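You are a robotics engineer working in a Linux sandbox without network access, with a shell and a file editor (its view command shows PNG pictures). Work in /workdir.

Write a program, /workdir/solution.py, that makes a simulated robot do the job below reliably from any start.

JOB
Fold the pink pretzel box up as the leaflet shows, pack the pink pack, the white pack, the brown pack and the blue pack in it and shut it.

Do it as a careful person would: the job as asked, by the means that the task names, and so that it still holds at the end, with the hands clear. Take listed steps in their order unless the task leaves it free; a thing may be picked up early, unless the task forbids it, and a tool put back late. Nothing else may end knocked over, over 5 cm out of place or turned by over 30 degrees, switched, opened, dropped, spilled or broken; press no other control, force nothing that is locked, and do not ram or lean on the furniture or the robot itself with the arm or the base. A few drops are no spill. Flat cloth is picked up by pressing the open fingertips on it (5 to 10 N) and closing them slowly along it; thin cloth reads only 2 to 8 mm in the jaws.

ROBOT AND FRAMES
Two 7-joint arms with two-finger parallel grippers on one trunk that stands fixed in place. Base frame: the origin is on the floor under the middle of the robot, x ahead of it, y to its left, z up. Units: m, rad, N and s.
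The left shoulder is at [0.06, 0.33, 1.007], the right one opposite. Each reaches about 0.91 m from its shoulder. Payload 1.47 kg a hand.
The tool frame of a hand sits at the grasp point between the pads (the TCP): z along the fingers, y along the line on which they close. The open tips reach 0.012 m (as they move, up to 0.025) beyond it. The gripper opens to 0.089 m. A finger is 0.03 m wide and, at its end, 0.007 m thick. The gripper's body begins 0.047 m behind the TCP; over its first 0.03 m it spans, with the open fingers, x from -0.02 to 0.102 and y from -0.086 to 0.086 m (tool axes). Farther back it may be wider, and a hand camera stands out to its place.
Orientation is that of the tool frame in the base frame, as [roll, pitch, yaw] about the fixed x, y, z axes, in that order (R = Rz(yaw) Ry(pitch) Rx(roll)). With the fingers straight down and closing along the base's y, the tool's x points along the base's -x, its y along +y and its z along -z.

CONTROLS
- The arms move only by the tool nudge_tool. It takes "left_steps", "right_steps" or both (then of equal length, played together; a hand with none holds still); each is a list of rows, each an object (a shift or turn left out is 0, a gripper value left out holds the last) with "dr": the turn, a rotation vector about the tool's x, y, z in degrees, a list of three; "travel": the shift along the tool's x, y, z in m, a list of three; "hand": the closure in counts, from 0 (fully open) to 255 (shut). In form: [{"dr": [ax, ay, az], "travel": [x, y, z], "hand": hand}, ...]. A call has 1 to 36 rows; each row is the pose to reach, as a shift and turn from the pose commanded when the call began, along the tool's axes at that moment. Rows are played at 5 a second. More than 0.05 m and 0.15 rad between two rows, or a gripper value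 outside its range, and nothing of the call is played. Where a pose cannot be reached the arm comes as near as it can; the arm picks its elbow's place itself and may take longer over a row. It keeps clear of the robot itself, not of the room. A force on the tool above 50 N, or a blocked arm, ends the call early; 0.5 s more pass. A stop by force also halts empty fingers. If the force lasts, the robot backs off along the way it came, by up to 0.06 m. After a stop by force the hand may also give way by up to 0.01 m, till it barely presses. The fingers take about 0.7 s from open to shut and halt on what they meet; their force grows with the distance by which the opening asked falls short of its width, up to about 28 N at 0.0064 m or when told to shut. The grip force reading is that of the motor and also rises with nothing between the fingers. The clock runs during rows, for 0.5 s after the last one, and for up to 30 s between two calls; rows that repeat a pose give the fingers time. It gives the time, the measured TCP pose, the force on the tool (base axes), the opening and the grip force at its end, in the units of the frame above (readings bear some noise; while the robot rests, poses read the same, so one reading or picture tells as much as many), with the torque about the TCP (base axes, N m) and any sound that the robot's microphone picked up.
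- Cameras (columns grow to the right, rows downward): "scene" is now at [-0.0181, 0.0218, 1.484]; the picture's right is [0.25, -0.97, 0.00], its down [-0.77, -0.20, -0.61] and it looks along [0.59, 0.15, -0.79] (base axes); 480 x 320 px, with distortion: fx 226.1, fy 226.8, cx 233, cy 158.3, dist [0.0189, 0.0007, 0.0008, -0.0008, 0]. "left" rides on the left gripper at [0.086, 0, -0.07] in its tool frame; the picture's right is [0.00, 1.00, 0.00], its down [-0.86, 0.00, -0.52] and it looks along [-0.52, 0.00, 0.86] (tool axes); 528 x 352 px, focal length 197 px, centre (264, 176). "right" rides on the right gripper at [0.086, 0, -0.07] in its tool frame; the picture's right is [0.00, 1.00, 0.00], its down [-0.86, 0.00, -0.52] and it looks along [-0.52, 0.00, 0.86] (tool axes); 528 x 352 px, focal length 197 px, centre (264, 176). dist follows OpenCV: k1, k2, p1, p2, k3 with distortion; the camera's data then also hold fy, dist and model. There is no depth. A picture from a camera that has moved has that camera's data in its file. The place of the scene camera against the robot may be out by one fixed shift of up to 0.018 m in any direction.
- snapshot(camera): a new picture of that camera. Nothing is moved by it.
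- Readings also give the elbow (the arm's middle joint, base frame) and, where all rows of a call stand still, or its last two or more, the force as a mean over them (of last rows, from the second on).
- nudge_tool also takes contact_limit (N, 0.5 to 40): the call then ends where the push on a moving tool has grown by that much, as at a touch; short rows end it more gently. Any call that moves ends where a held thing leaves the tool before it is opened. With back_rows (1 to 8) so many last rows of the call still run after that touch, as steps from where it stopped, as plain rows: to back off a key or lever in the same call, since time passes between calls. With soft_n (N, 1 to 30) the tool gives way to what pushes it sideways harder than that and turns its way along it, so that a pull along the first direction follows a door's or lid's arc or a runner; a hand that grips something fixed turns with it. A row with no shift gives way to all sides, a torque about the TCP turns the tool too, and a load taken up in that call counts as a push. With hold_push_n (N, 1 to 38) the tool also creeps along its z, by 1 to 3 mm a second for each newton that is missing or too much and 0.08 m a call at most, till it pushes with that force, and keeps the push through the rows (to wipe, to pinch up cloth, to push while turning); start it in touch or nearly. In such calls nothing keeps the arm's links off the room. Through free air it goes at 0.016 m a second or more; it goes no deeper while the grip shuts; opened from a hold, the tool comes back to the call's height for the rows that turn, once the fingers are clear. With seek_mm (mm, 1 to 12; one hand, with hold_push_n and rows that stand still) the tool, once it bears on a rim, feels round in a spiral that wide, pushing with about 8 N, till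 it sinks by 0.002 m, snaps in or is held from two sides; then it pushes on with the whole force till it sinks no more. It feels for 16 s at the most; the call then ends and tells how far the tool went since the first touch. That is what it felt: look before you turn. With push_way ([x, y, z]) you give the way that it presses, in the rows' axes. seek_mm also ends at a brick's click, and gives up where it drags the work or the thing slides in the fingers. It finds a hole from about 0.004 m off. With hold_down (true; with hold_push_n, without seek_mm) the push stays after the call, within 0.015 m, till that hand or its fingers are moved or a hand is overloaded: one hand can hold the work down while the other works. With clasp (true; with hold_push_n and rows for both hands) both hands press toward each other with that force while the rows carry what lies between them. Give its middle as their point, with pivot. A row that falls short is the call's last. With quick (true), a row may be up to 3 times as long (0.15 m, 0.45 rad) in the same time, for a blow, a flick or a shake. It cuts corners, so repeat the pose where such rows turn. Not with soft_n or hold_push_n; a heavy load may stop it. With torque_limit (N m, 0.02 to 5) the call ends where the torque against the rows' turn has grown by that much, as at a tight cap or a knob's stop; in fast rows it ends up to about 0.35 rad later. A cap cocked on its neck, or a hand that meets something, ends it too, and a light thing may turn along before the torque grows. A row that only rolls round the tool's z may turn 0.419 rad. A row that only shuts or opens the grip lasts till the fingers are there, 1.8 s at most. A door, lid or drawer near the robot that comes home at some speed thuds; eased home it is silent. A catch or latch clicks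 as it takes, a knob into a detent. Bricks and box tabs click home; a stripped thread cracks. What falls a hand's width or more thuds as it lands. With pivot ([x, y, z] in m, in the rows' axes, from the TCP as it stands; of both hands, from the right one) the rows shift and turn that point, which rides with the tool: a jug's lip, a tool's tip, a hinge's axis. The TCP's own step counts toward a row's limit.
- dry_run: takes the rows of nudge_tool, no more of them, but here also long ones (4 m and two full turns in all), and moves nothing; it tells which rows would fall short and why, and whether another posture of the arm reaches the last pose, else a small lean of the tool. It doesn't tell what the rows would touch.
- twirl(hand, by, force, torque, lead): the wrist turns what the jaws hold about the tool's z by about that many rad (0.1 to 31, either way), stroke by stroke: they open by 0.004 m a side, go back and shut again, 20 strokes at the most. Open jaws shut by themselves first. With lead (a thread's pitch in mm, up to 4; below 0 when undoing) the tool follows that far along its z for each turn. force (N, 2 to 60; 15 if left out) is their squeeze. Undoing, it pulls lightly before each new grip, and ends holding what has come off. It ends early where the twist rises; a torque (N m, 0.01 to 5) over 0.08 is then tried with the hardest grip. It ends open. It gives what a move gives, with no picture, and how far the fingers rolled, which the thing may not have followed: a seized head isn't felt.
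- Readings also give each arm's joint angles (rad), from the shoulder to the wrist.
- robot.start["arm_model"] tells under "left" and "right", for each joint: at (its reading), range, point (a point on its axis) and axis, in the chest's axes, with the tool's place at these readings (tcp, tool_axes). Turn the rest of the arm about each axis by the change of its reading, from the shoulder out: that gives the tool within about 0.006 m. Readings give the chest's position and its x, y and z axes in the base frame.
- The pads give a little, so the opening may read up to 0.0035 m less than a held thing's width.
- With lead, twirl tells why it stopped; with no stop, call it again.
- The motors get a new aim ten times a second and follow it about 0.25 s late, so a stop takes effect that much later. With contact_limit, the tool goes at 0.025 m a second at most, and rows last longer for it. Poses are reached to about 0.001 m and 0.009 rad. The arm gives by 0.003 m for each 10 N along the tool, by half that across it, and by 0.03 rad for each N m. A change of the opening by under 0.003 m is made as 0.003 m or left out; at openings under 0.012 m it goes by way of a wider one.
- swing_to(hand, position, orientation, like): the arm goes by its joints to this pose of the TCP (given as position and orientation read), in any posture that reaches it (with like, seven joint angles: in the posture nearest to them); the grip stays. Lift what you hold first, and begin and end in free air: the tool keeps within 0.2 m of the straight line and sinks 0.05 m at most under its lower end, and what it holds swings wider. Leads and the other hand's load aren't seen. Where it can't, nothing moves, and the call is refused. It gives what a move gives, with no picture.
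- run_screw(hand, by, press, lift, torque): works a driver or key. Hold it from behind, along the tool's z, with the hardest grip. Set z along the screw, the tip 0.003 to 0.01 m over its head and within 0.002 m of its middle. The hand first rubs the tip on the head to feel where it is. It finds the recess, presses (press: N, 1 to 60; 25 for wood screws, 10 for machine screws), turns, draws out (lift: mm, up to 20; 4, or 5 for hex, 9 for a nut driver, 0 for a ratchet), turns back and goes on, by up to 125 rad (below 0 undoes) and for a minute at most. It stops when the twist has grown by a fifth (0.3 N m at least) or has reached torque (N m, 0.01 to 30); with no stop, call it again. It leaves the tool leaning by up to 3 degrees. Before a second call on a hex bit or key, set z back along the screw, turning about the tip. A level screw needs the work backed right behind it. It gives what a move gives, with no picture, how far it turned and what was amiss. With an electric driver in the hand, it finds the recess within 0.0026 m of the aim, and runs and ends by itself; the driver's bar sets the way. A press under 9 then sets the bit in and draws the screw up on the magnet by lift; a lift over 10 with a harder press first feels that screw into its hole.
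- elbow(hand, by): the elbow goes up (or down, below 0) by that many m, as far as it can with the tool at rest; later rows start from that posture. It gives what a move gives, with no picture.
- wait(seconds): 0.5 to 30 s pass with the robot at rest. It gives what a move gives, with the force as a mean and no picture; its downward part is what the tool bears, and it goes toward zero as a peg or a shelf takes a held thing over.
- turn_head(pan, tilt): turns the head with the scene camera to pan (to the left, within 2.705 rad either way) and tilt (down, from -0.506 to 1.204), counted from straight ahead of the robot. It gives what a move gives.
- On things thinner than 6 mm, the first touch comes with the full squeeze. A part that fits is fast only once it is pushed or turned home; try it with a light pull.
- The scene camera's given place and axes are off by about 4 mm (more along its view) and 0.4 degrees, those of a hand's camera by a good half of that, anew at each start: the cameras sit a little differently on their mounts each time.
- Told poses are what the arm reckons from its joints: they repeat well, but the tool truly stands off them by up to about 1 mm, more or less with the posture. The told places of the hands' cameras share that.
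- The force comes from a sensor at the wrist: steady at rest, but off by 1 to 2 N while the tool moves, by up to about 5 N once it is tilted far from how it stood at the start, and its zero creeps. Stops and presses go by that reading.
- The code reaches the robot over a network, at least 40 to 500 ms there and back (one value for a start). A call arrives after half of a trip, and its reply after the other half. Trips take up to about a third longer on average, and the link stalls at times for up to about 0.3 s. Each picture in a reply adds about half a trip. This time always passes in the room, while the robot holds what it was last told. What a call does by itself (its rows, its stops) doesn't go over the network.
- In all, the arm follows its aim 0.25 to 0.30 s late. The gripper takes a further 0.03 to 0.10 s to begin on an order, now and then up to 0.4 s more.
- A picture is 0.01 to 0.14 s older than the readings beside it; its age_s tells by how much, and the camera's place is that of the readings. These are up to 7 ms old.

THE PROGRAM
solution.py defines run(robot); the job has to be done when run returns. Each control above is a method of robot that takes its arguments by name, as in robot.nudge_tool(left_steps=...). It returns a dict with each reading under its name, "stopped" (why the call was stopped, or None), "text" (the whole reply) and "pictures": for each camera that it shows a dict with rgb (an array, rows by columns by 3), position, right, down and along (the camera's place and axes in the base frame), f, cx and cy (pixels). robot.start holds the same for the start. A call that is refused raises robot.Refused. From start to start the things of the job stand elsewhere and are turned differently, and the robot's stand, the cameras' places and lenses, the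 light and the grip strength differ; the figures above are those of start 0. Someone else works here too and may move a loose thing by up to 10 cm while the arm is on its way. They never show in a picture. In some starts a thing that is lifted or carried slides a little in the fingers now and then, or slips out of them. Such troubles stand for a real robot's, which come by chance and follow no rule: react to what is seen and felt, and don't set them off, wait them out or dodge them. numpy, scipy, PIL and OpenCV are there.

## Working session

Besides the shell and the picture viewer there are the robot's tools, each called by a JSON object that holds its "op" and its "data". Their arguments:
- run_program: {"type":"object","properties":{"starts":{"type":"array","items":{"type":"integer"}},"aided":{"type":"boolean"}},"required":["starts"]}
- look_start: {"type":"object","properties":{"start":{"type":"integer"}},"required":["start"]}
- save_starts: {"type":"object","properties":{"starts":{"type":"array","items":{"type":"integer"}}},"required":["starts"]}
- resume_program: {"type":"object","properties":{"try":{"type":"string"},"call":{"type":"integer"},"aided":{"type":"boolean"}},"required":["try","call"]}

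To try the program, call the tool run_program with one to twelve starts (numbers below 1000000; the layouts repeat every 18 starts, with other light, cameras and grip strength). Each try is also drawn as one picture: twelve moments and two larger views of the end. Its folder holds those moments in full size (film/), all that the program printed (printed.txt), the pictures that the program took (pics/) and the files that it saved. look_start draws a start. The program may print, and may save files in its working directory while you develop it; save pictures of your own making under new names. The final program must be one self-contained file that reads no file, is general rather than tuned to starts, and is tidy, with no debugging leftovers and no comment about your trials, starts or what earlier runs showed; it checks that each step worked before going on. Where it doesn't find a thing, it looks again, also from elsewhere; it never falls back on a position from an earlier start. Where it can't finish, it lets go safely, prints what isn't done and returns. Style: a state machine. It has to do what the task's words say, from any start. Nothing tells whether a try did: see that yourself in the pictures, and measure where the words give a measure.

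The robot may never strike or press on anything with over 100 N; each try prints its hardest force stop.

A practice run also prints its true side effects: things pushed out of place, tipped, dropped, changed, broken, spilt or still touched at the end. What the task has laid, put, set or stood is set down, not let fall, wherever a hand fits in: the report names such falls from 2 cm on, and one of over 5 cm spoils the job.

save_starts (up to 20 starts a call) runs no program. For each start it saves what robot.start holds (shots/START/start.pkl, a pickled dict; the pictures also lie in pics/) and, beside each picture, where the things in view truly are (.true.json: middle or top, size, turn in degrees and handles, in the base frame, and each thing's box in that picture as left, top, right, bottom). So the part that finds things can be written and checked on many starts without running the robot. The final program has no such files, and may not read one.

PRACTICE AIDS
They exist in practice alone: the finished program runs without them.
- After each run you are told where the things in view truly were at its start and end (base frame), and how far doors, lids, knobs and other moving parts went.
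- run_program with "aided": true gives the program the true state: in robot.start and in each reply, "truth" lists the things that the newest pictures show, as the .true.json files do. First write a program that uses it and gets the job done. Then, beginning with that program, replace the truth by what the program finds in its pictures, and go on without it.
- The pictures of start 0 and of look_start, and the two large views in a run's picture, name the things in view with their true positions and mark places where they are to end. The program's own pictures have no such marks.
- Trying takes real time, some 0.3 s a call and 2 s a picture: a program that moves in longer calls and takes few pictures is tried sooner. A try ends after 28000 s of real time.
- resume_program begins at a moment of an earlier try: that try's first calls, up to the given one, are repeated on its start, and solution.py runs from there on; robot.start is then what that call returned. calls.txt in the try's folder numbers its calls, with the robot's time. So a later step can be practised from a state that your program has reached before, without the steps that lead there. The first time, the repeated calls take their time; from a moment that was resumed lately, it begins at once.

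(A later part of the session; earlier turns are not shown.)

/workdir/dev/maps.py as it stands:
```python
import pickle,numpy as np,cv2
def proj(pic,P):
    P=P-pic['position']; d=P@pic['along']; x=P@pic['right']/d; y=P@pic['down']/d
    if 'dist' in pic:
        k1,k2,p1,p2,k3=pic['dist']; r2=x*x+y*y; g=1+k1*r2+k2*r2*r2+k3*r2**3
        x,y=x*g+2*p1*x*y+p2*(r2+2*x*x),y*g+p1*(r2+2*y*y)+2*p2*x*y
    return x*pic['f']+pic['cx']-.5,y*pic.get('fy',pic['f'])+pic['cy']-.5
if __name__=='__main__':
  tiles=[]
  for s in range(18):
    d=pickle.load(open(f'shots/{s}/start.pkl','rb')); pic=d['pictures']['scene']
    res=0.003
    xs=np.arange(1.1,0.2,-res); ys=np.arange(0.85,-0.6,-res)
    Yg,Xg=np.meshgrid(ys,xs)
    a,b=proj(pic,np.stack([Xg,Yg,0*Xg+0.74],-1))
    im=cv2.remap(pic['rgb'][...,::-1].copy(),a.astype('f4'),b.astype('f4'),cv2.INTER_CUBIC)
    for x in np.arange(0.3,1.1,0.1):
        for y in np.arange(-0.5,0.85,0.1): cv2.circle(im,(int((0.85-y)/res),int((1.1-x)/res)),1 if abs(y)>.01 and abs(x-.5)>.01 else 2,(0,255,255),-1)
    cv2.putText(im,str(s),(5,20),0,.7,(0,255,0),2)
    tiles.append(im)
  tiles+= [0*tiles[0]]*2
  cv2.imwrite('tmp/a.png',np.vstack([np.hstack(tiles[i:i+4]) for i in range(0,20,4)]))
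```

{"op": "run_program", "data": {"starts": [5,10,17,12,8,6], "aided": true}}

```text
start 5: the program ran to its end; ended at 44 s after 26 calls; force stops 0; side effects: none; picture: runs/044_start5/film.png
truly, at the start (base frame, m): pink pretzel box middle [0.558, 0.169, 0.741], turned -6.0 degrees; pink pack middle [0.46, -0.017, 0.752], turned 82.0 degrees; pink pretzel box inside top [0.558, 0.17, 0.742], turned -6.0 degrees; white pack middle [0.556, -0.144, 0.75], turned -37.0 degrees; brown pack middle [0.683, -0.051, 0.75], turned -103.0 degrees; blue pack middle [0.785, -0.077, 0.75], turned -50.0 degrees; pink pretzel box left side middle [0.448, 0.181, 0.741], turned to 0.0 degrees (shut 90.0, open 0.0); pink pretzel box left front ear middle [0.436, 0.067, 0.741], turned to 0.0 degrees (shut 90.0, open 0.0); pink pretzel box left back ear middle [0.46, 0.293, 0.741], turned to 0.0 degrees (shut 90.0, open 0.0); pink pretzel box inner wall middle [0.54, -0.002, 0.741], turned to -0.0 degrees (shut 90.0, open 0.0); white tray middle [0.61, -0.34, 0.75], turned -90.0 degrees; pink pretzel box front wall middle [0.546, 0.056, 0.741], turned to -0.0 degrees (shut 90.0, open 0.0); pink pretzel box wall top middle [0.543, 0.026, 0.741], turned to -0.0 degrees (shut 90.0, open 0.0); pink pretzel box back wall middle [0.569, 0.283, 0.741], turned to 0.0 degrees (shut 90.0, open 0.0); pink pretzel box right side middle [0.668, 0.158, 0.741], turned to -0.0 degrees (shut 90.0, open 0.0); pink pretzel box left lid wing middle [0.48, 0.407, 0.741], turned to 0.0 degrees (shut 90.0, open 0.0)
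truly, at the end (base frame, m): pink pretzel box middle [0.558, 0.169, 0.741], turned -6.0 degrees; pink pack middle [0.46, -0.017, 0.752], turned 82.0 degrees; pink pretzel box inside top [0.558, 0.17, 0.742], turned -6.0 degrees; white pack middle [0.556, -0.144, 0.75], turned -37.0 degrees; brown pack middle [0.683, -0.051, 0.75], turned -103.0 degrees; blue pack middle [0.785, -0.077, 0.75], turned -50.0 degrees; pink pretzel box left lid wing middle [0.48, 0.407, 0.741], turned to 0.0 degrees (shut 90.0, open 0.0); pink pretzel box left back ear middle [0.46, 0.293, 0.741], turned to 0.0 degrees (shut 90.0, open 0.0); pink pretzel box lid middle [0.581, 0.393, 0.741], turned to -0.0 degrees (shut 90.0, open 0.0); pink pretzel box lid flap middle [0.592, 0.499, 0.741], turned to 0.0 degrees (shut 90.0, open 0.0); pink pretzel box left side middle [0.448, 0.181, 0.741], turned to 0.0 degrees (shut 90.0, open 0.0); pink pretzel box back wall middle [0.569, 0.283, 0.741], turned to 0.0 degrees (shut 90.0, open 0.0); pink pretzel box right lid wing middle [0.682, 0.386, 0.741], turned to 0.0 degrees (shut 90.0, open 0.0); small fountain tier middle [0.625, 0.67, 0.753], turned -90.0 degrees; pink pretzel box left front ear middle [0.436, 0.067, 0.741], turned to 0.0 degrees (shut 90.0, open 0.0); pink pretzel box right back ear middle [0.679, 0.271, 0.741], turned to 0.0 degrees (shut 90.0, open 0.0)
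truly, parts that move: pink pretzel box left side turns from 90 (shut) to 0 (open) degrees: 0 at the start, 0 to 0 on the way, 0 at the end; pink pretzel box left front ear turns from 90 (shut) to 0 (open) degrees: 0 at the start, 0 to 0 on the way, 0 at the end; pink pretzel box left back ear turns from 90 (shut) to 0 (open) degrees: 0 at the start, 0 to 0 on the way, 0 at the end; pink pretzel box inner wall turns from 90 (shut) to 0 (open) degrees: -0 at the start, -0 to -0 on the way, -0 at the end; pink pretzel box front wall turns from 90 (shut) to 0 (open) degrees: -0 at the start, -0 to -0 on the way, -0 at the end; pink pretzel box wall top turns from 90 (shut) to 0 (open) degrees: -0 at the start, -0 to -0 on the way, -0 at the end; pink pretzel box back wall turns from 90 (shut) to 0 (open) degrees: 0 at the start, 0 to 0 on the way, 0 at the end; pink pretzel box right side turns from 90 (shut) to 0 (open) degrees: -0 at the start, -0 to -0 on the way, -0 at the end

start 10: the program ran to its end; ended at 53 s after 26 calls; force stops 0; side effects: none; picture: runs/044_start10/film.png
truly, at the start (base frame, m): pink pretzel box middle [0.629, 0.169, 0.741], turned -26.0 degrees; pink pack middle [0.518, -0.025, 0.752], turned 7.0 degrees; pink pretzel box inside top [0.629, 0.17, 0.742], turned -26.0 degrees; white pack middle [0.562, -0.132, 0.75], turned -93.0 degrees; brown pack middle [0.778, -0.045, 0.75], turned -6.0 degrees; blue pack middle [0.679, -0.076, 0.75], turned -123.0 degrees; pink pretzel box left side middle [0.529, 0.217, 0.741], turned to 0.0 degrees (shut 90.0, open 0.0); pink pretzel box left back ear middle [0.579, 0.319, 0.741], turned to 0.0 degrees (shut 90.0, open 0.0); pink pretzel box back wall middle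 [0.679, 0.271, 0.741], turned to -0.0 degrees (shut 90.0, open 0.0); pink pretzel box left front ear middle [0.479, 0.115, 0.741], turned to -0.0 degrees (shut 90.0, open 0.0); pink pretzel box front wall middle [0.578, 0.066, 0.741], turned to -0.0 degrees (shut 90.0, open 0.0); pink pretzel box right side middle [0.728, 0.12, 0.741], turned to -0.0 degrees (shut 90.0, open 0.0); pink pretzel box right back ear middle [0.777, 0.222, 0.741], turned to 0.0 degrees (shut 90.0, open 0.0); pink pretzel box left lid wing middle [0.637, 0.419, 0.741], turned to 0.0 degrees (shut 90.0, open 0.0); pink pretzel box lid middle [0.727, 0.371, 0.741], turned to 0.0 degrees (shut 90.0, open 0.0); pink pretzel box wall top middle [0.566, 0.04, 0.741], turned to -0.0 degrees (shut 90.0, open 0.0)
truly, at the end (base frame, m): pink pretzel box middle [0.629, 0.169, 0.741], turned -26.0 degrees; pink pack middle [0.518, -0.025, 0.752], turned 7.0 degrees; pink pretzel box inside top [0.629, 0.17, 0.742], turned -26.0 degrees; white pack middle [0.562, -0.132, 0.75], turned -93.0 degrees; brown pack middle [0.778, -0.045, 0.75], turned -6.0 degrees; blue pack middle [0.679, -0.076, 0.75], turned -123.0 degrees; pink pretzel box left back ear middle [0.579, 0.319, 0.741], turned to 0.0 degrees (shut 90.0, open 0.0); pink pretzel box left side middle [0.529, 0.217, 0.741], turned to 0.0 degrees (shut 90.0, open 0.0); pink pretzel box left lid wing middle [0.637, 0.419, 0.741], turned to 0.0 degrees (shut 90.0, open 0.0); pink pretzel box left front ear middle [0.479, 0.115, 0.741], turned to -0.0 degrees (shut 90.0, open 0.0); pink pretzel box back wall middle [0.679, 0.271, 0.741], turned to -0.0 degrees (shut 90.0, open 0.0); pink pretzel box lid middle [0.727, 0.371, 0.741], turned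 to 0.0 degrees (shut 90.0, open 0.0)
truly, parts that move: pink pretzel box left side turns from 90 (shut) to 0 (open) degrees: 0 at the start, 0 to 0 on the way, 0 at the end; pink pretzel box left back ear turns from 90 (shut) to 0 (open) degrees: 0 at the start, 0 to 0 on the way, 0 at the end; pink pretzel box back wall turns from 90 (shut) to 0 (open) degrees: -0 at the start, -0 to -0 on the way, -0 at the end; pink pretzel box left front ear turns from 90 (shut) to 0 (open) degrees: -0 at the start, -0 to -0 on the way, -0 at the end; pink pretzel box front wall turns from 90 (shut) to 0 (open) degrees: -0 at the start, -0 to -0 on the way, -0 at the end; pink pretzel box right side turns from 90 (shut) to 0 (open) degrees: -0 at the start, -0 to -0 on the way, -0 at the end; pink pretzel box right back ear turns from 90 (shut) to 0 (open) degrees: 0 at the start, 0 to 0 on the way, 0 at the end; pink pretzel box left lid wing turns from 90 (shut) to 0 (open) degrees: 0 at the start, 0 to 0 on the way, 0 at the end

start 17: the program ran to its end; ended at 44 s after 26 calls; force stops 0; side effects: none; picture: runs/044_start17/film.png
truly, at the start (base frame, m): pink pretzel box middle [0.508, 0.119, 0.741], turned -36.0 degrees; pink pack middle [0.435, -0.062, 0.752], turned -69.0 degrees; pink pretzel box inside top [0.509, 0.12, 0.742], turned -36.0 degrees; white pack middle [0.459, -0.189, 0.75], turned -89.0 degrees; brown pack middle [0.732, -0.089, 0.75], turned 168.0 degrees; blue pack middle [0.629, -0.099, 0.75], turned -115.0 degrees; pink pretzel box left side middle [0.419, 0.184, 0.741], turned to -0.0 degrees (shut 90.0, open 0.0); pink pretzel box left back ear middle [0.487, 0.276, 0.741], turned to 0.0 degrees (shut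 90.0, open 0.0); pink pretzel box back wall middle [0.576, 0.211, 0.741], turned to -0.0 degrees (shut 90.0, open 0.0); white tray middle [0.56, -0.34, 0.75], turned -90.0 degrees; pink pretzel box left front ear middle [0.352, 0.092, 0.741], turned to -0.0 degrees (shut 90.0, open 0.0); pink pretzel box front wall middle [0.44, 0.027, 0.741], turned to -0.0 degrees (shut 90.0, open 0.0); pink pretzel box right side middle [0.597, 0.053, 0.741], turned to 0.0 degrees (shut 90.0, open 0.0); pink pretzel box right back ear middle [0.664, 0.145, 0.741], turned to 0.0 degrees (shut 90.0, open 0.0); pink pretzel box wall top middle [0.423, 0.003, 0.741], turned to -0.0 degrees (shut 90.0, open 0.0); pink pretzel box left lid wing middle [0.562, 0.363, 0.741], turned to 0.0 degrees (shut 90.0, open 0.0)
truly, at the end (base frame, m): pink pretzel box middle [0.508, 0.119, 0.741], turned -36.0 degrees; pink pack middle [0.435, -0.062, 0.752], turned -69.0 degrees; pink pretzel box inside top [0.509, 0.12, 0.742], turned -36.0 degrees; white pack middle [0.459, -0.189, 0.75], turned -89.0 degrees; brown pack middle [0.732, -0.089, 0.75], turned 168.0 degrees; blue pack middle [0.629, -0.099, 0.75], turned -115.0 degrees; pink pretzel box left back ear middle [0.487, 0.276, 0.741], turned to 0.0 degrees (shut 90.0, open 0.0); pink pretzel box left lid wing middle [0.562, 0.363, 0.741], turned to 0.0 degrees (shut 90.0, open 0.0); pink pretzel box left side middle [0.419, 0.184, 0.741], turned to -0.0 degrees (shut 90.0, open 0.0); pink pretzel box back wall middle [0.576, 0.211, 0.741], turned to -0.0 degrees (shut 90.0, open 0.0); green snack cup middle [0.435, 0.755, 0.759], turned -90.0 degrees; pink pretzel box lid middle [0.641, 0.3, 0.741], turned to 0.0 degrees (shut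 90.0, open 0.0); pink pretzel box left front ear middle [0.352, 0.092, 0.741], turned to -0.0 degrees (shut 90.0, open 0.0); fountain auger middle [0.68, 0.62, 0.815], turned -90.0 degrees; pink pretzel box lid flap middle [0.705, 0.385, 0.741], turned to 0.0 degrees (shut 90.0, open 0.0); green party fork middle [0.68, 0.671, 0.799], turned -90.0 degrees
truly, parts that move: pink pretzel box left side turns from 90 (shut) to 0 (open) degrees: -0 at the start, -0 to -0 on the way, -0 at the end; pink pretzel box left back ear turns from 90 (shut) to 0 (open) degrees: 0 at the start, 0 to 0 on the way, 0 at the end; pink pretzel box back wall turns from 90 (shut) to 0 (open) degrees: -0 at the start, -0 to -0 on the way, -0 at the end; pink pretzel box left front ear turns from 90 (shut) to 0 (open) degrees: -0 at the start, -0 to -0 on the way, -0 at the end; pink pretzel box front wall turns from 90 (shut) to 0 (open) degrees: -0 at the start, -0 to -0 on the way, -0 at the end; pink pretzel box right side turns from 90 (shut) to 0 (open) degrees: 0 at the start, 0 to 0 on the way, 0 at the end; pink pretzel box right back ear turns from 90 (shut) to 0 (open) degrees: 0 at the start, 0 to 0 on the way, 0 at the end; pink pretzel box wall top turns from 90 (shut) to 0 (open) degrees: -0 at the start, -0 to -0 on the way, -0 at the end

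start 12: the program ran to its end; ended at 45 s after 26 calls; force stops 0; side effects: none; picture: runs/044_start12/film.png
truly, at the start (base frame, m): pink pretzel box middle [0.588, 0.145, 0.741], turned 22.0 degrees; pink pack middle [0.589, -0.124, 0.75], turned 17.0 degrees; pink pretzel box inside top [0.587, 0.146, 0.742], turned 22.0 degrees; white pack middle [0.472, -0.207, 0.75], turned -129.0 degrees; brown pack middle [0.688, -0.203, 0.75], turned -78.0 degrees; blue pack middle [0.496, -0.088, 0.75], turned 84.0 degrees; pink pretzel box left back ear middle [0.443, 0.21, 0.741], turned to 0.0 degrees (shut 90.0, open 0.0); pink pretzel box left side middle [0.485, 0.104, 0.741], turned to -0.0 degrees (shut 90.0, open 0.0); pink pretzel box back wall middle [0.545, 0.251, 0.741], turned to -0.0 degrees (shut 90.0, open 0.0); pink pretzel box left lid wing middle [0.408, 0.32, 0.741], turned to 0.0 degrees (shut 90.0, open 0.0); pink pretzel box lid middle [0.504, 0.354, 0.741], turned to 0.0 degrees (shut 90.0, open 0.0); pink pretzel box left front ear middle [0.528, -0.002, 0.741], turned to -0.0 degrees (shut 90.0, open 0.0); white tray middle [0.61, -0.39, 0.75], turned -90.0 degrees; pink pretzel box right back ear middle [0.648, 0.292, 0.741], turned to 0.0 degrees (shut 90.0, open 0.0); pink pretzel box front wall middle [0.63, 0.039, 0.741], turned to -0.0 degrees (shut 90.0, open 0.0); pink pretzel box right side middle [0.69, 0.186, 0.741], turned to -0.0 degrees (shut 90.0, open 0.0)
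truly, at the end (base frame, m): pink pretzel box middle [0.588, 0.145, 0.741], turned 22.0 degrees; pink pack middle [0.589, -0.124, 0.75], turned 17.0 degrees; pink pretzel box inside top [0.587, 0.146, 0.742], turned 22.0 degrees; white pack middle [0.472, -0.207, 0.75], turned -129.0 degrees; brown pack middle [0.688, -0.203, 0.75], turned -78.0 degrees; blue pack middle [0.496, -0.088, 0.75], turned 84.0 degrees; pink pretzel box left lid wing middle [0.408, 0.32, 0.741], turned to 0.0 degrees (shut 90.0, open 0.0); pink pretzel box lid flap middle [0.464, 0.453, 0.741], turned to 0.0 degrees (shut 90.0, open 0.0); pink pretzel box lid middle [0.504, 0.354, 0.741], turned to 0.0 degrees (shut 90.0, open 0.0); pink pretzel box left back ear middle [0.443, 0.21, 0.741], turned to 0.0 degrees (shut 90.0, open 0.0); pink pretzel box right lid wing middle [0.597, 0.395, 0.741], turned to 0.0 degrees (shut 90.0, open 0.0); pink pretzel box back wall middle [0.545, 0.251, 0.741], turned to -0.0 degrees (shut 90.0, open 0.0); small fountain tier middle [0.625, 0.62, 0.753], turned -90.0 degrees; pink pretzel box right back ear middle [0.648, 0.292, 0.741], turned to 0.0 degrees (shut 90.0, open 0.0); pink pretzel box left side middle [0.485, 0.104, 0.741], turned to -0.0 degrees (shut 90.0, open 0.0); fountain auger middle [0.73, 0.57, 0.815], turned -90.0 degrees
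truly, parts that move: pink pretzel box left back ear turns from 90 (shut) to 0 (open) degrees: 0 at the start, 0 to 0 on the way, 0 at the end; pink pretzel box left side turns from 90 (shut) to 0 (open) degrees: -0 at the start, -0 to -0 on the way, -0 at the end; pink pretzel box back wall turns from 90 (shut) to 0 (open) degrees: -0 at the start, -0 to -0 on the way, -0 at the end; pink pretzel box left lid wing turns from 90 (shut) to 0 (open) degrees: 0 at the start, 0 to 0 on the way, 0 at the end; pink pretzel box lid turns from 90 (shut) to 0 (open) degrees: 0 at the start, 0 to 0 on the way, 0 at the end; pink pretzel box left front ear turns from 90 (shut) to 0 (open) degrees: -0 at the start, -0 to -0 on the way, -0 at the end; pink pretzel box right back ear turns from 90 (shut) to 0 (open) degrees: 0 at the start, 0 to 0 on the way, 0 at the end; pink pretzel box front wall turns from 90 (shut) to 0 (open) degrees: -0 at the start, -0 to -0 on the way, -0 at the end

start 8: the program ran to its end; ended at 41 s after 26 calls; force stops 0; side effects: none; picture: runs/044_start8/film.png
truly, at the start (base frame, m): pink pretzel box middle [0.536, 0.234, 0.741], turned 0.0 degrees; pink pack middle [0.474, -0.059, 0.75], turned -180.0 degrees; pink pretzel box inside top [0.536, 0.235, 0.742], turned 0.0 degrees; white pack middle [0.383, -0.072, 0.75], turned 120.0 degrees; brown pack middle [0.671, -0.03, 0.75], turned 159.0 degrees; blue pack middle [0.574, -0.084, 0.75], turned 92.0 degrees; white tray middle [0.51, -0.29, 0.75], turned -90.0 degrees; pink pretzel box left side middle [0.426, 0.235, 0.741], turned to -0.0 degrees (shut 90.0, open 0.0); pink pretzel box left back ear middle [0.427, 0.348, 0.741], turned to 0.0 degrees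 (shut 90.0, open 0.0); pink pretzel box left front ear middle [0.425, 0.121, 0.741], turned to -0.0 degrees (shut 90.0, open 0.0); pink pretzel box inner wall middle [0.535, 0.062, 0.741], turned to -0.0 degrees (shut 90.0, open 0.0); pink pretzel box back wall middle [0.537, 0.348, 0.741], turned to -0.0 degrees (shut 90.0, open 0.0); pink pretzel box front wall middle [0.536, 0.12, 0.741], turned to -0.0 degrees (shut 90.0, open 0.0); pink pretzel box wall top middle [0.536, 0.091, 0.741], turned to -0.0 degrees (shut 90.0, open 0.0); pink pretzel box left lid wing middle [0.436, 0.463, 0.741], turned to 0.0 degrees (shut 90.0, open 0.0); pink pretzel box lid middle [0.538, 0.459, 0.741], turned to 0.0 degrees (shut 90.0, open 0.0)
truly, at the end (base frame, m): pink pretzel box middle [0.536, 0.234, 0.741], turned 0.0 degrees; pink pack middle [0.474, -0.059, 0.75], turned -180.0 degrees; pink pretzel box inside top [0.536, 0.235, 0.742], turned 0.0 degrees; white pack middle [0.383, -0.072, 0.75], turned 120.0 degrees; brown pack middle [0.671, -0.03, 0.75], turned 159.0 degrees; blue pack middle [0.574, -0.084, 0.75], turned 92.0 degrees; pink pretzel box left lid wing middle [0.436, 0.463, 0.741], turned to 0.0 degrees (shut 90.0, open 0.0); pink pretzel box left back ear middle [0.427, 0.348, 0.741], turned to 0.0 degrees (shut 90.0, open 0.0); pink pretzel box lid middle [0.538, 0.459, 0.741], turned to 0.0 degrees (shut 90.0, open 0.0); pink pretzel box left side middle [0.426, 0.235, 0.741], turned to -0.0 degrees (shut 90.0, open 0.0); pink pretzel box back wall middle [0.537, 0.348, 0.741], turned to -0.0 degrees (shut 90.0, open 0.0); pink pretzel box lid flap middle [0.538, 0.565, 0.741], turned to 0.0 degrees (shut 90.0, open 0.0); pink pretzel box right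 lid wing middle [0.639, 0.462, 0.741], turned to 0.0 degrees (shut 90.0, open 0.0); pink pretzel box left front ear middle [0.425, 0.121, 0.741], turned to -0.0 degrees (shut 90.0, open 0.0); pink pretzel box right back ear middle [0.647, 0.347, 0.741], turned to 0.0 degrees (shut 90.0, open 0.0); small fountain tier middle [0.525, 0.72, 0.753], turned -90.0 degrees
truly, parts that move: pink pretzel box left side turns from 90 (shut) to 0 (open) degrees: -0 at the start, -0 to -0 on the way, -0 at the end; pink pretzel box left back ear turns from 90 (shut) to 0 (open) degrees: 0 at the start, 0 to 0 on the way, 0 at the end; pink pretzel box left front ear turns from 90 (shut) to 0 (open) degrees: -0 at the start, -0 to -0 on the way, -0 at the end; pink pretzel box inner wall turns from 90 (shut) to 0 (open) degrees: -0 at the start, -0 to -0 on the way, -0 at the end; pink pretzel box back wall turns from 90 (shut) to 0 (open) degrees: -0 at the start, -0 to -0 on the way, -0 at the end; pink pretzel box front wall turns from 90 (shut) to 0 (open) degrees: -0 at the start, -0 to -0 on the way, -0 at the end; pink pretzel box wall top turns from 90 (shut) to 0 (open) degrees: -0 at the start, -0 to -0 on the way, -0 at the end; pink pretzel box left lid wing turns from 90 (shut) to 0 (open) degrees: 0 at the start, 0 to 0 on the way, 0 at the end

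start 6: the program ran to its end; ended at 44 s after 29 calls; force stops 0; side effects: none; picture: runs/044_start6/film.png
truly, at the start (base frame, m): pink pretzel box middle [0.459, 0.251, 0.741], turned 15.0 degrees; pink pack middle [0.372, 0.011, 0.75], turned -150.0 degrees; pink pretzel box inside top [0.459, 0.252, 0.742], turned 15.0 degrees; white pack middle [0.387, -0.109, 0.75], turned -71.0 degrees; brown pack middle [0.482, -0.025, 0.75], turned -97.0 degrees; blue pack middle [0.652, -0.03, 0.75], turned 96.0 degrees; pink pretzel box back wall middle [0.43, 0.362, 0.741], turned to -0.0 degrees (shut 90.0, open 0.0); pink pretzel box right side middle [0.566, 0.279, 0.741], turned to -0.0 degrees (shut 90.0, open 0.0); pink pretzel box left side middle [0.352, 0.223, 0.741], turned to -0.0 degrees (shut 90.0, open 0.0); pink pretzel box right back ear middle [0.537, 0.389, 0.741], turned to 0.0 degrees (shut 90.0, open 0.0); pink pretzel box left back ear middle [0.324, 0.333, 0.741], turned to 0.0 degrees (shut 90.0, open 0.0); pink pretzel box front wall middle [0.488, 0.141, 0.741], turned to -0.0 degrees (shut 90.0, open 0.0); pink pretzel box wall top middle [0.496, 0.112, 0.741], turned to -0.0 degrees (shut 90.0, open 0.0); pink pretzel box right front ear middle [0.595, 0.169, 0.741], turned to -0.0 degrees (shut 90.0, open 0.0); pink pretzel box left front ear middle [0.381, 0.113, 0.741], turned to -0.0 degrees (shut 90.0, open 0.0); pink pretzel box lid middle [0.402, 0.469, 0.741], turned to 0.0 degrees (shut 90.0, open 0.0)
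truly, at the end (base frame, m): pink pretzel box middle [0.459, 0.251, 0.741], turned 15.0 degrees; pink pack middle [0.372, 0.011, 0.75], turned -150.0 degrees; pink pretzel box inside top [0.459, 0.252, 0.742], turned 15.0 degrees; white pack middle [0.387, -0.109, 0.75], turned -71.0 degrees; brown pack middle [0.482, -0.025, 0.75], turned -97.0 degrees; blue pack middle [0.652, -0.03, 0.75], turned 96.0 degrees; pink pretzel box left lid wing middle [0.303, 0.447, 0.741], turned to 0.0 degrees (shut 90.0, open 0.0); pink pretzel box lid middle [0.402, 0.469, 0.741], turned to 0.0 degrees (shut 90.0, open 0.0); pink pretzel box left back ear middle [0.324, 0.333, 0.741], turned to 0.0 degrees (shut 90.0, open 0.0); pink pretzel box back wall middle [0.43, 0.362, 0.741], turned to -0.0 degrees (shut 90.0, open 0.0); pink pretzel box lid flap middle [0.375, 0.572, 0.741], turned to 0.0 degrees (shut 90.0, open 0.0); pink pretzel box right lid wing middle [0.5, 0.498, 0.741], turned to 0.0 degrees (shut 90.0, open 0.0); pink pretzel box left side middle [0.352, 0.223, 0.741], turned to -0.0 degrees (shut 90.0, open 0.0); pink pretzel box right back ear middle [0.537, 0.389, 0.741], turned to 0.0 degrees (shut 90.0, open 0.0); pink pretzel box right side middle [0.566, 0.279, 0.741], turned to -0.0 degrees (shut 90.0, open 0.0); pink pretzel box left front ear middle [0.381, 0.113, 0.741], turned to -0.0 degrees (shut 90.0, open 0.0)
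truly, parts that move: pink pretzel box back wall turns from 90 (shut) to 0 (open) degrees: -0 at the start, -0 to -0 on the way, -0 at the end; pink pretzel box right side turns from 90 (shut) to 0 (open) degrees: -0 at the start, -0 to -0 on the way, -0 at the end; pink pretzel box left side turns from 90 (shut) to 0 (open) degrees: -0 at the start, -0 to -0 on the way, -0 at the end; pink pretzel box right back ear turns from 90 (shut) to 0 (open) degrees: 0 at the start, 0 to 0 on the way, 0 at the end; pink pretzel box left back ear turns from 90 (shut) to 0 (open) degrees: 0 at the start, 0 to 0 on the way, 0 at the end; pink pretzel box front wall turns from 90 (shut) to 0 (open) degrees: -0 at the start, -0 to -0 on the way, -0 at the end; pink pretzel box wall top turns from 90 (shut) to 0 (open) degrees: -0 at the start, -0 to -0 on the way, -0 at the end; pink pretzel box right front ear turns from 90 (shut) to 0 (open) degrees: -0 at the start, -0 to -0 on the way, -0 at the end
330 left hand would fall short: row 5, 6, 7 (row 5: joint 4 at its end (1 is at the shoulder); short by 0.017 m and 0.0 rad; no clear posture reaches the last pose from here)
230 left hand would fall short: row 6, 7 (row 6: joint 4 at its end (1 is at the shoulder); short by 0.01 m and 0.0 rad; no clear posture reaches the last pose from here; it does with the tool turned by [0.0, 0.524, 0.0] rad about the base axes)
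430 left hand would fall short: row 6, 7 (row 6: joint 4 at its end (1 is at the shoulder); short by 0.008 m and 0.0 rad; no clear posture reaches the last pose from here; it does with the tool turned by [0.0, 0.524, 0.0] rad about the base axes)
```

```bash
cd /workdir; ls runs | tail -7
```

```text
043_start7
044_start10
044_start12
044_start17
044_start5
044_start6
044_start8
```

```bash
cd /workdir; python3 - <<'E'
import pickle,numpy as np,cv2
rows=[]
for s in (5,10,17,12):
    d=pickle.load(open(f'runs/044_start{s}/survey.pkl','rb'))
    rows.append(np.hstack([np.asarray(d[k]['rgb'])[...,::-1] for k in ('packs','pink','L0')]))
cv2.imwrite('tmp/a.png',np.vstack(rows))
print({k:v for k,v in d['scene'].items() if k not in('rgb','truth')}); print({k:v for k,v in d['L0'].items() if k not in('rgb','truth')})
E
```

```text
{'position': array([-0.0189,  0.0124,  1.4808]), 'right': array([ 0.1485, -0.9889,  0.    ]), 'down': array([-0.8034, -0.1206, -0.583 ]), 'along': array([ 0.5766,  0.0866, -0.8125]), 'f': 220.7, 'cx': 233.0, 'cy': 158.3, 'fy': 221.4, 'dist': array([ 0.0189,  0.0007,  0.0008, -0.0008,  0.    ]), 'model': 'radial', 'age_s': 0.023}
{'position': array([0.488 , 0.1254, 1.0423]), 'right': array([ 0.0023, -1.    , -0.0015]), 'down': array([-0.8559, -0.0027,  0.5171]), 'along': array([-5.171e-01,  1.000e-04, -8.559e-01]), 'f': 197.3, 'cx': 264.0, 'cy': 176.0, 'age_s': 0.042}
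```

View /workdir/tmp/a.png

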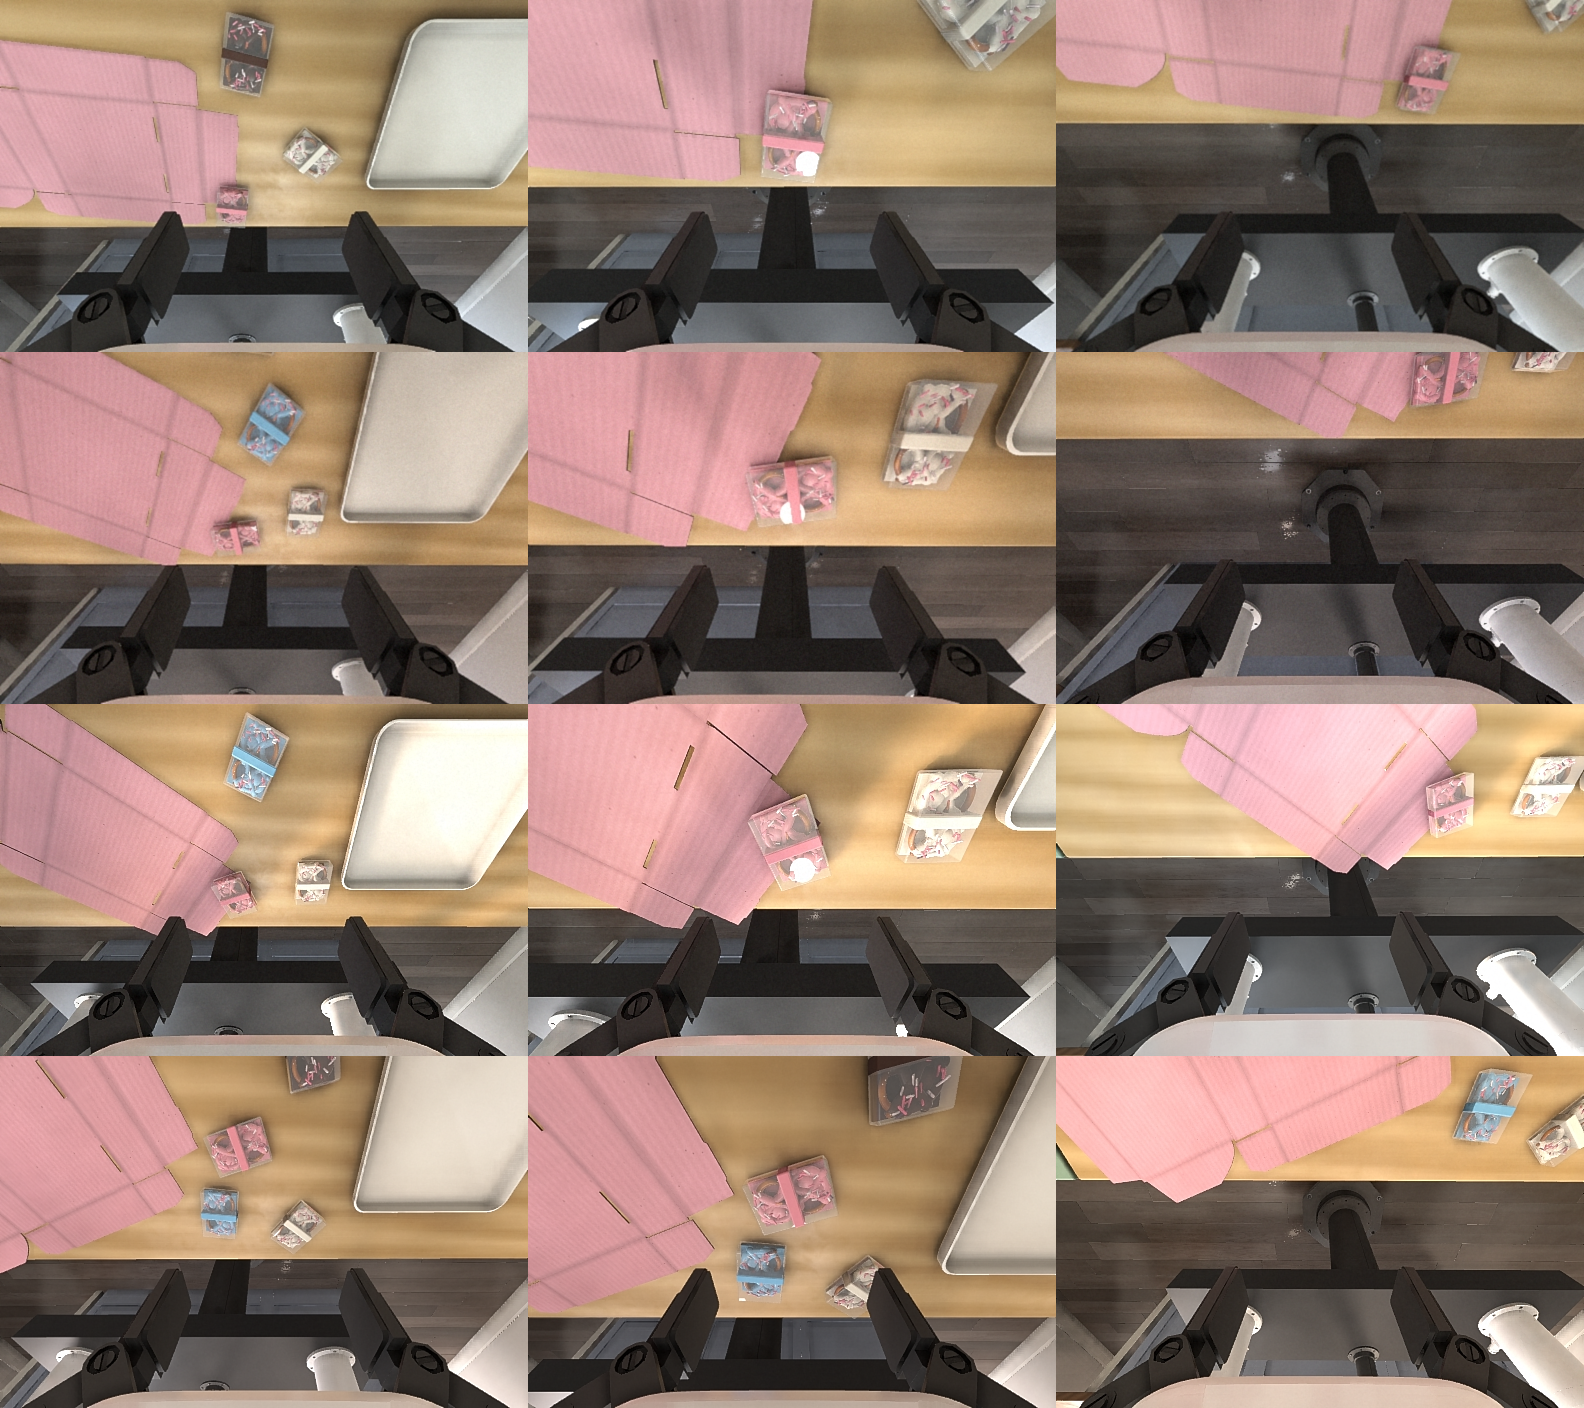

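```bash
cd /workdir && python3 - <<'E'
import pickle,numpy as np,cv2,sys
sys.path.insert(0,'dev')
from maps import proj
rows=[]
for s in (5,10,17,12,8,6):
    d=pickle.load(open(f'runs/044_start{s}/survey.pkl','rb'))
    T={t['name']:t for k in d for t in d[k]['truth']}
    if s==12: print([t['name'] for t in d['scene']['truth']], T['pink pretzel box back wall'])
    row=[]
    for k,names in (('pink',('pink','white')),('packs',('pink','white','brown','blue')),('scene',('pink','white','brown','blue'))):
      for n in names:
        t=T[n+' pack']; a=np.radians(t['yaw']); g=np.arange(-.06,.06,.0008); U,V=np.meshgrid(g,g)
        P=np.stack([t['centre'][0]+U*np.cos(a)+V*np.sin(a),t['centre'][1]+U*np.sin(a)-V*np.cos(a),0*U+.761],-1)
        x,y=proj(d[k],P); im=cv2.remap(np.asarray(d[k]['rgb'])[...,::-1].copy(),x.astype('f4'),y.astype('f4'),cv2.INTER_CUBIC)
        for p in ((-26,-37),(26,-37),(26,37),(-26,37)): cv2.circle(im,(int(75+p[0]/.8),int(75+p[1]/.8)),1,(0,255,0),-1)
        row.append(im)
    rows.append(np.hstack(row))
cv2.imwrite('tmp/a.png',np.vstack(rows))
E
```

```text
['pink pretzel box', 'pink pack', 'pink pretzel box inside', 'white pack', 'brown pack', 'blue pack', 'green snack cup', 'pink pretzel box lid flap', 'small fountain tier', 'fountain tower', 'pink pretzel box left lid wing', 'pink pretzel box lid', 'pink pretzel box right lid wing', 'white tray'] {'name': 'pink pretzel box back wall', 'centre': [0.545, 0.251, 0.741], 'moves': 'turns', 'axis': [0.93, 0.37, 0.0], 'pivot': [0.555, 0.226, 0.741], 'now': -0.0, 'shut_open': [90.0, 0.0]}
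```

View /workdir/tmp/a.png

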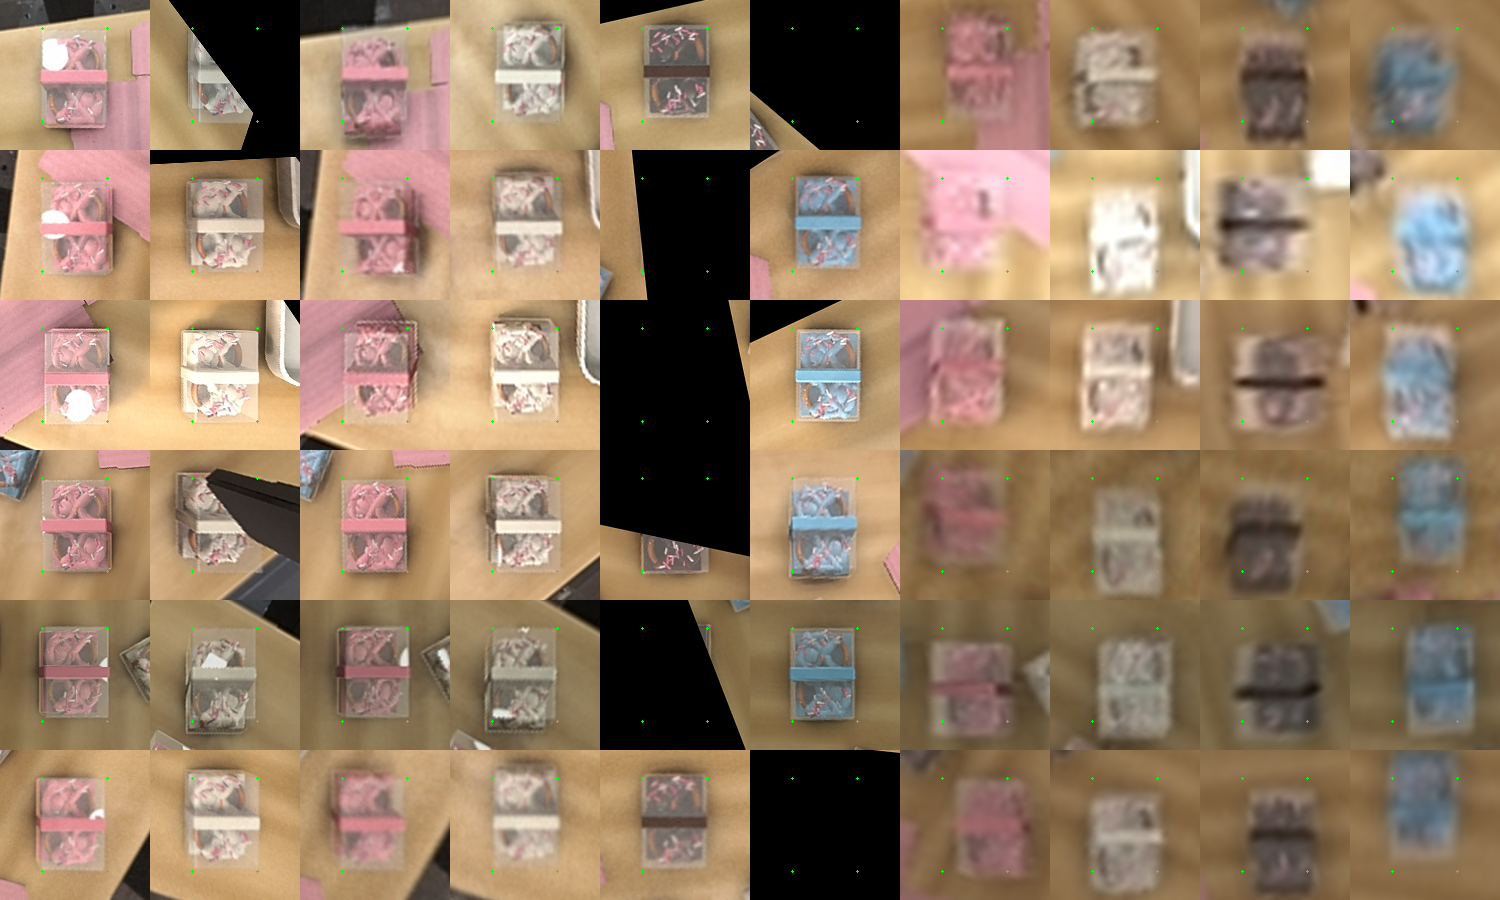

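```bash
cd /workdir && ls runs | head -20 | tr '\n' ' '; for r in runs/013* runs/014*; do echo == $r; head -c 1800 $r/printed.txt; done; sed -n '/^def run/,$p' runs/014*/solution.py | head -40; python3 - <<'E'
import json,glob,numpy as np
for s in range(18):
    T={t['name']:t for f in glob.glob(f'shots/{s}/pics/*.true.json') for t in json.load(open(f))['things']}
    b=T['pink pretzel box']
    print(s,b['centre'][:2],b['yaw'],T.get('white tray',{}).get('centre'),[round(float(np.hypot(T[n]['centre'][0]-.06,T[n]['centre'][1]+.33)),2) for n in T if 'pack' in n])
E
```

```text
002_start0 003_start0 004_start10 005_start0 006_start0 007_start0 008_start0 009_start0 010_start7 011_start7 012_start7 013_start7 014_start7 015_start7 016_start7 017_start7 018_start7 019_start7 020_start7 021_start7 == runs/013_start7
   swing left [-0.05 -0.27  0.    2.29 -0.    1.13 -0.05] 0.0001 [-0.024, -0.274, -0.026, 2.286, -0.003, 1.129, -0.047] [-0.0003 -0.0002  0.    ]
[0.4648 0.0565 0.7537] [-1.7 -0.8  6.1]
  T ([0.483, 0.063, 0.741], 4.0, 0) {}
drag [0.4844 0.0666 0.7539] [-2.6 -1.4  6.4] 4.41
  T ([0.5, 0.071, 0.741], 3.0, 0) {}
drag [0.5042 0.0761 0.7538] [-2.  -0.9  5.5] 3.26
  T ([0.5, 0.071, 0.741], 3.0, 0) {}
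3.26
  T ([0.501, 0.071, 0.741], 4.0, 0) {}
3.36
-1 down [143.2   0.4] [-0.3  0.6] 0.0
  edge [136.3   2.1] [5.4 0.3] 1.2
  up [126.1   9.2] [-0.6  0.4] -0.0
  off [159.2  27.9] [0.1 0.3] 0.0
-8 down [143.7   0.2] [-0.5  3.8] 0.0
  edge [136.7  -0. ] [4.3 2.4] 0.0
  up [132.   10.1] [0.  0.3] 0.4
  off [158.9  28.1] [-0.2  0.4] 0.4
-16 down [142.5   0.8] [-0.4  0.7] 0.3
  edge [136.3   1.1] [6.  0.3] 1.3
  up [134.4  12. ] [6.  0.2] 13.1
  off [155.8  25.4] [-0.2  0.9] 0.0
-26 down [142.7   0.5] [-0.2  0.5] 0.0
  edge [136.    1.2] [3.6 2.5] -0.0
  up [125.4  10. ] [0.1 0.7] -0.0
  off [158.5  27.3] [-0.4  0.7] 0.0
-8 down [143.3   0.2] [-0.1  1.2] 0.0
  edge [135.8   1.1] [6.  0.7] 1.3
  up [105.9  27.1] [0.1 0.5] 2.2
  off [159.1  28.3] [0.6 1.5] 2.2
== runs/014_start7
   swing left [ 0.16  0.08  0.    1.91 -0.    1.15  0.16] 0.0002 [0.168, 0.082, -0.005, 1.906, 0.0, 1.157, 0.161] [-0.0001 -0.0001  0.0002]

 0 -8 3
d[141.0 0.1|0.9 2.4|-0.1] e[138.1 0.1|1.3 3.0|-0.1] [137.7 0.8|3.2 0.4|-0.2] [137.4 3.3|2.2 -0.1|-0.0] [135.7 7.5|-0.1 0.3|-7.3] 
 0 -8 6
d[141.3 0.2|-0.4 2.5|0.0] e[137.3 0.3|5.7 1.2|0.0] [137.2 1.4|5.7 0.8|0.2] [136.7 4.7|5.9 0.4|0.0] [136.2 8.5|6.0 0.0|-0.0] [135.4 12.1|6.1 -0.6|0.1] 
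 0 -16 3
d[140.9 -0.1|-0.8 3.6|0.1] e[137.3 0.1|2.1 3.4|-0.1] [137.2 0.2|3.3 0.5|-0.1] [135.3 2.9|-0.5 0.3|-2.9] 
 0 -16 6
d[141.0 0.0|-0.3 2.1|-0.0] e[131.2 2.1|1.2 3.4|-2.1] [130.8 2.1|1.2 3.5|-2.1] [129.1 2.1|-0.4 1.1|-2.1] 
 0 3 4
d[139.9 1.6|0.2 0.7|-1.6] e[136.6 1.5|3.5 1.3|-1.5] [136.6 2.0|3.6 0.5|-1.5] [136.7 4.3|3.1 0.3|-1.6] [135.9 9.0|3.9 -0.2|-1.5] [134.1 13.5|0.1 0.6|-13.5] 
 90 -32 6
d[141.0 0.0|-0.0 0.9|-0.0] e[138.1 1.6|5.8 1.0|-0.0] [138.1 2.2|5.8 0.6|-0.1] [137.7 4.4|5.0 0.0|0.1] [137.1 8.2|6.2 0.0|0.0] [136.5 12.4|5.4 -0.3|-0.2] 
 90 -32 3
d[141.4 -0.6|-0.7 3.5|0.6] e[138.9 -0.5|2.9 3.1|0.5] [138.4 0.4|4.0 0.7|0.5] [138.3 3.1|3.6 0.3|0.6] [137.9 6.5|3.3 -0.3|0.7] [137.0 10.6|3.6 -0.7|0.1] 
 90 -22 4
d[141.6 -0.2|0.4 2.4|0.2] e[138.2 -0.3|3.6 2.7|0.3] [137.8 0.5|4.3 0.3|0.3] [137.6 3.7|4.5 0.3|0.2] [137.3 7.2|3.7 -0.2|0.4] [136.0 11.0|4.0 -0.1|0.4] def run(robot):
    b = Bot(robot)
    F = Frame((0.465,0.055), 5.46)
    b.snap('scene')
    b.swing('left', [0.55,0.25,0.98], hand_axes(0))
    Rh = F.R @ hand_axes(90,0,-35)
    p = F.p(0,-0.035,0.006)-Rh[:,2]*0.0245+Rh[:,0]*0.015
    r=b.go(left=[(None,None,0)], right=[(p+Z*0.1, Rh, 0),(p+Z*0.02, Rh, 0)])
    r=b.go(right=[(p, Rh, 0)],step=0.006)
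    r=b.go(right=[(None,None)]*8, hold_push_n=15, hold_down=True, way=-Z)
    F = Frame((0.4655,0.056), 5.46)
    cam=0
    def off(R): return -R[:,2]*0.0245+(R[:,0]*0.015 if cam==0 else F.R@rot(Y,t0)@X*0.0055)
    def L(u,z):
        R = F.R @ rot(Y,t0)@ hand_axes(cam)
        return (F.p(u,0.055,z)+off(R), R, 0)
    def meas():
        p,R=b.pose('left')
        return F.inv(p-off(R))
    def rep(tag):
        r=b.last
        T=truth(r,False); f=F.R.T@(np.array(r['left_wrist_force'])); m=meas()*1000
        a=T['right side']['now']
        print(f"{tag}[{m[0]:.1f} {m[2]:.1f}|{f[0]:.1f} {f[2]:.1f}|{54*math.sin(math.radians(a))-m[2]:.1f}]",end=' ')
        return f
    def sync(): b.cmd['left']=b.pose('left')
    t0=0
    b.go(left=[L(0.15,0.12)])
    for cam,t0,push in ((0,-8,3),(0,-8,6),(0,-16,3),(0,-16,6),(0,3,4),(90,-32,6),(90,-32,3),(90,-22,4)):
        if cam==90 and push==6: b.go(left=[L(0.15,0.05)])
        print('\n',cam,t0,push)
        r=b.go(left=[L(0.145,0.025)]); b.go(left=[L(0.141,0.002)],step=0.006)
        r=b.go(left=[(None,None)]*8, hold_push_n=2, way=-Z); rep('d')
        b.go(left=[(None,None)]*8, hold_push_n=push, way=-F.R@X); rep('e')
        m=meas(); c=b.cmd['left'][0]; z0=max(m[2],0)
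        for z in (0.002,0.005,0.009,0.013):
            du=math.sqrt(0.054**2-z*z)-math.sqrt(0.054**2-z0*z0)
            b.cmd['left']=(np.zeros(3),b.cmd['left'][1])
            d=F.R@np.array([du,0,z-z0]); z0=z
            b.last=robot.nudge_tool(left_steps=b.rows('left',[(d,b.cmd['left'][1],None)]))
0 [0.529, 0.304] -11.0 None [0.64, 0.59, 0.81, 0.49]
1 [0.543, 0.095] 38.0 None [0.41, 0.34, 0.61, 0.54]
2 [0.475, 0.174] 18.0 [0.56, -0.34, 0.75] [0.49, 0.41, 0.66, 0.59]
3 [0.634, 0.12] -27.0 [0.66, -0.44, 0.75] [0.5, 0.48, 0.69, 0.65]
4 [0.502, 0.188] -10.0 [0.51, -0.34, 0.75] [0.41, 0.62, 0.62, 0.53]
5 [0.558, 0.169] -6.0 [0.61, -0.34, 0.75] [0.51, 0.53, 0.68, 0.77]
6 [0.459, 0.251] 15.0 None [0.46, 0.39, 0.52, 0.66]
7 [0.465, 0.055] 6.0 None [0.43, 0.36, 0.55, 0.66]
8 [0.536, 0.234] 0.0 [0.51, -0.29, 0.75] [0.49, 0.41, 0.68, 0.57]
9 [0.651, 0.226] 18.0 [0.61, -0.34, 0.75] [0.57, 0.49, 0.71, 0.72]
10 [0.629, 0.169] -26.0 None [0.55, 0.54, 0.77, 0.67]
11 [0.621, 0.111] 22.0 None [0.51, 0.49, 0.62, 0.81]
12 [0.588, 0.145] 22.0 [0.61, -0.39, 0.75] [0.57, 0.43, 0.64, 0.5]
13 [0.55, 0.248] 10.0 [0.51, -0.29, 0.75] [0.36, 0.48, 0.63, 0.7]
14 [0.551, 0.18] -2.0 [0.61, -0.34, 0.75] [0.47, 0.46, 0.6, 0.69]
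15 [0.648, 0.245] 26.0 [0.66, -0.29, 0.75] [0.58, 0.53, 0.69, 0.69]
16 [0.611, 0.21] 21.0 [0.66, -0.29, 0.75] [0.57, 0.53, 0.72, 0.67]
17 [0.508, 0.119] -36.0 [0.56, -0.34, 0.75] [0.46, 0.42, 0.71, 0.61]
```

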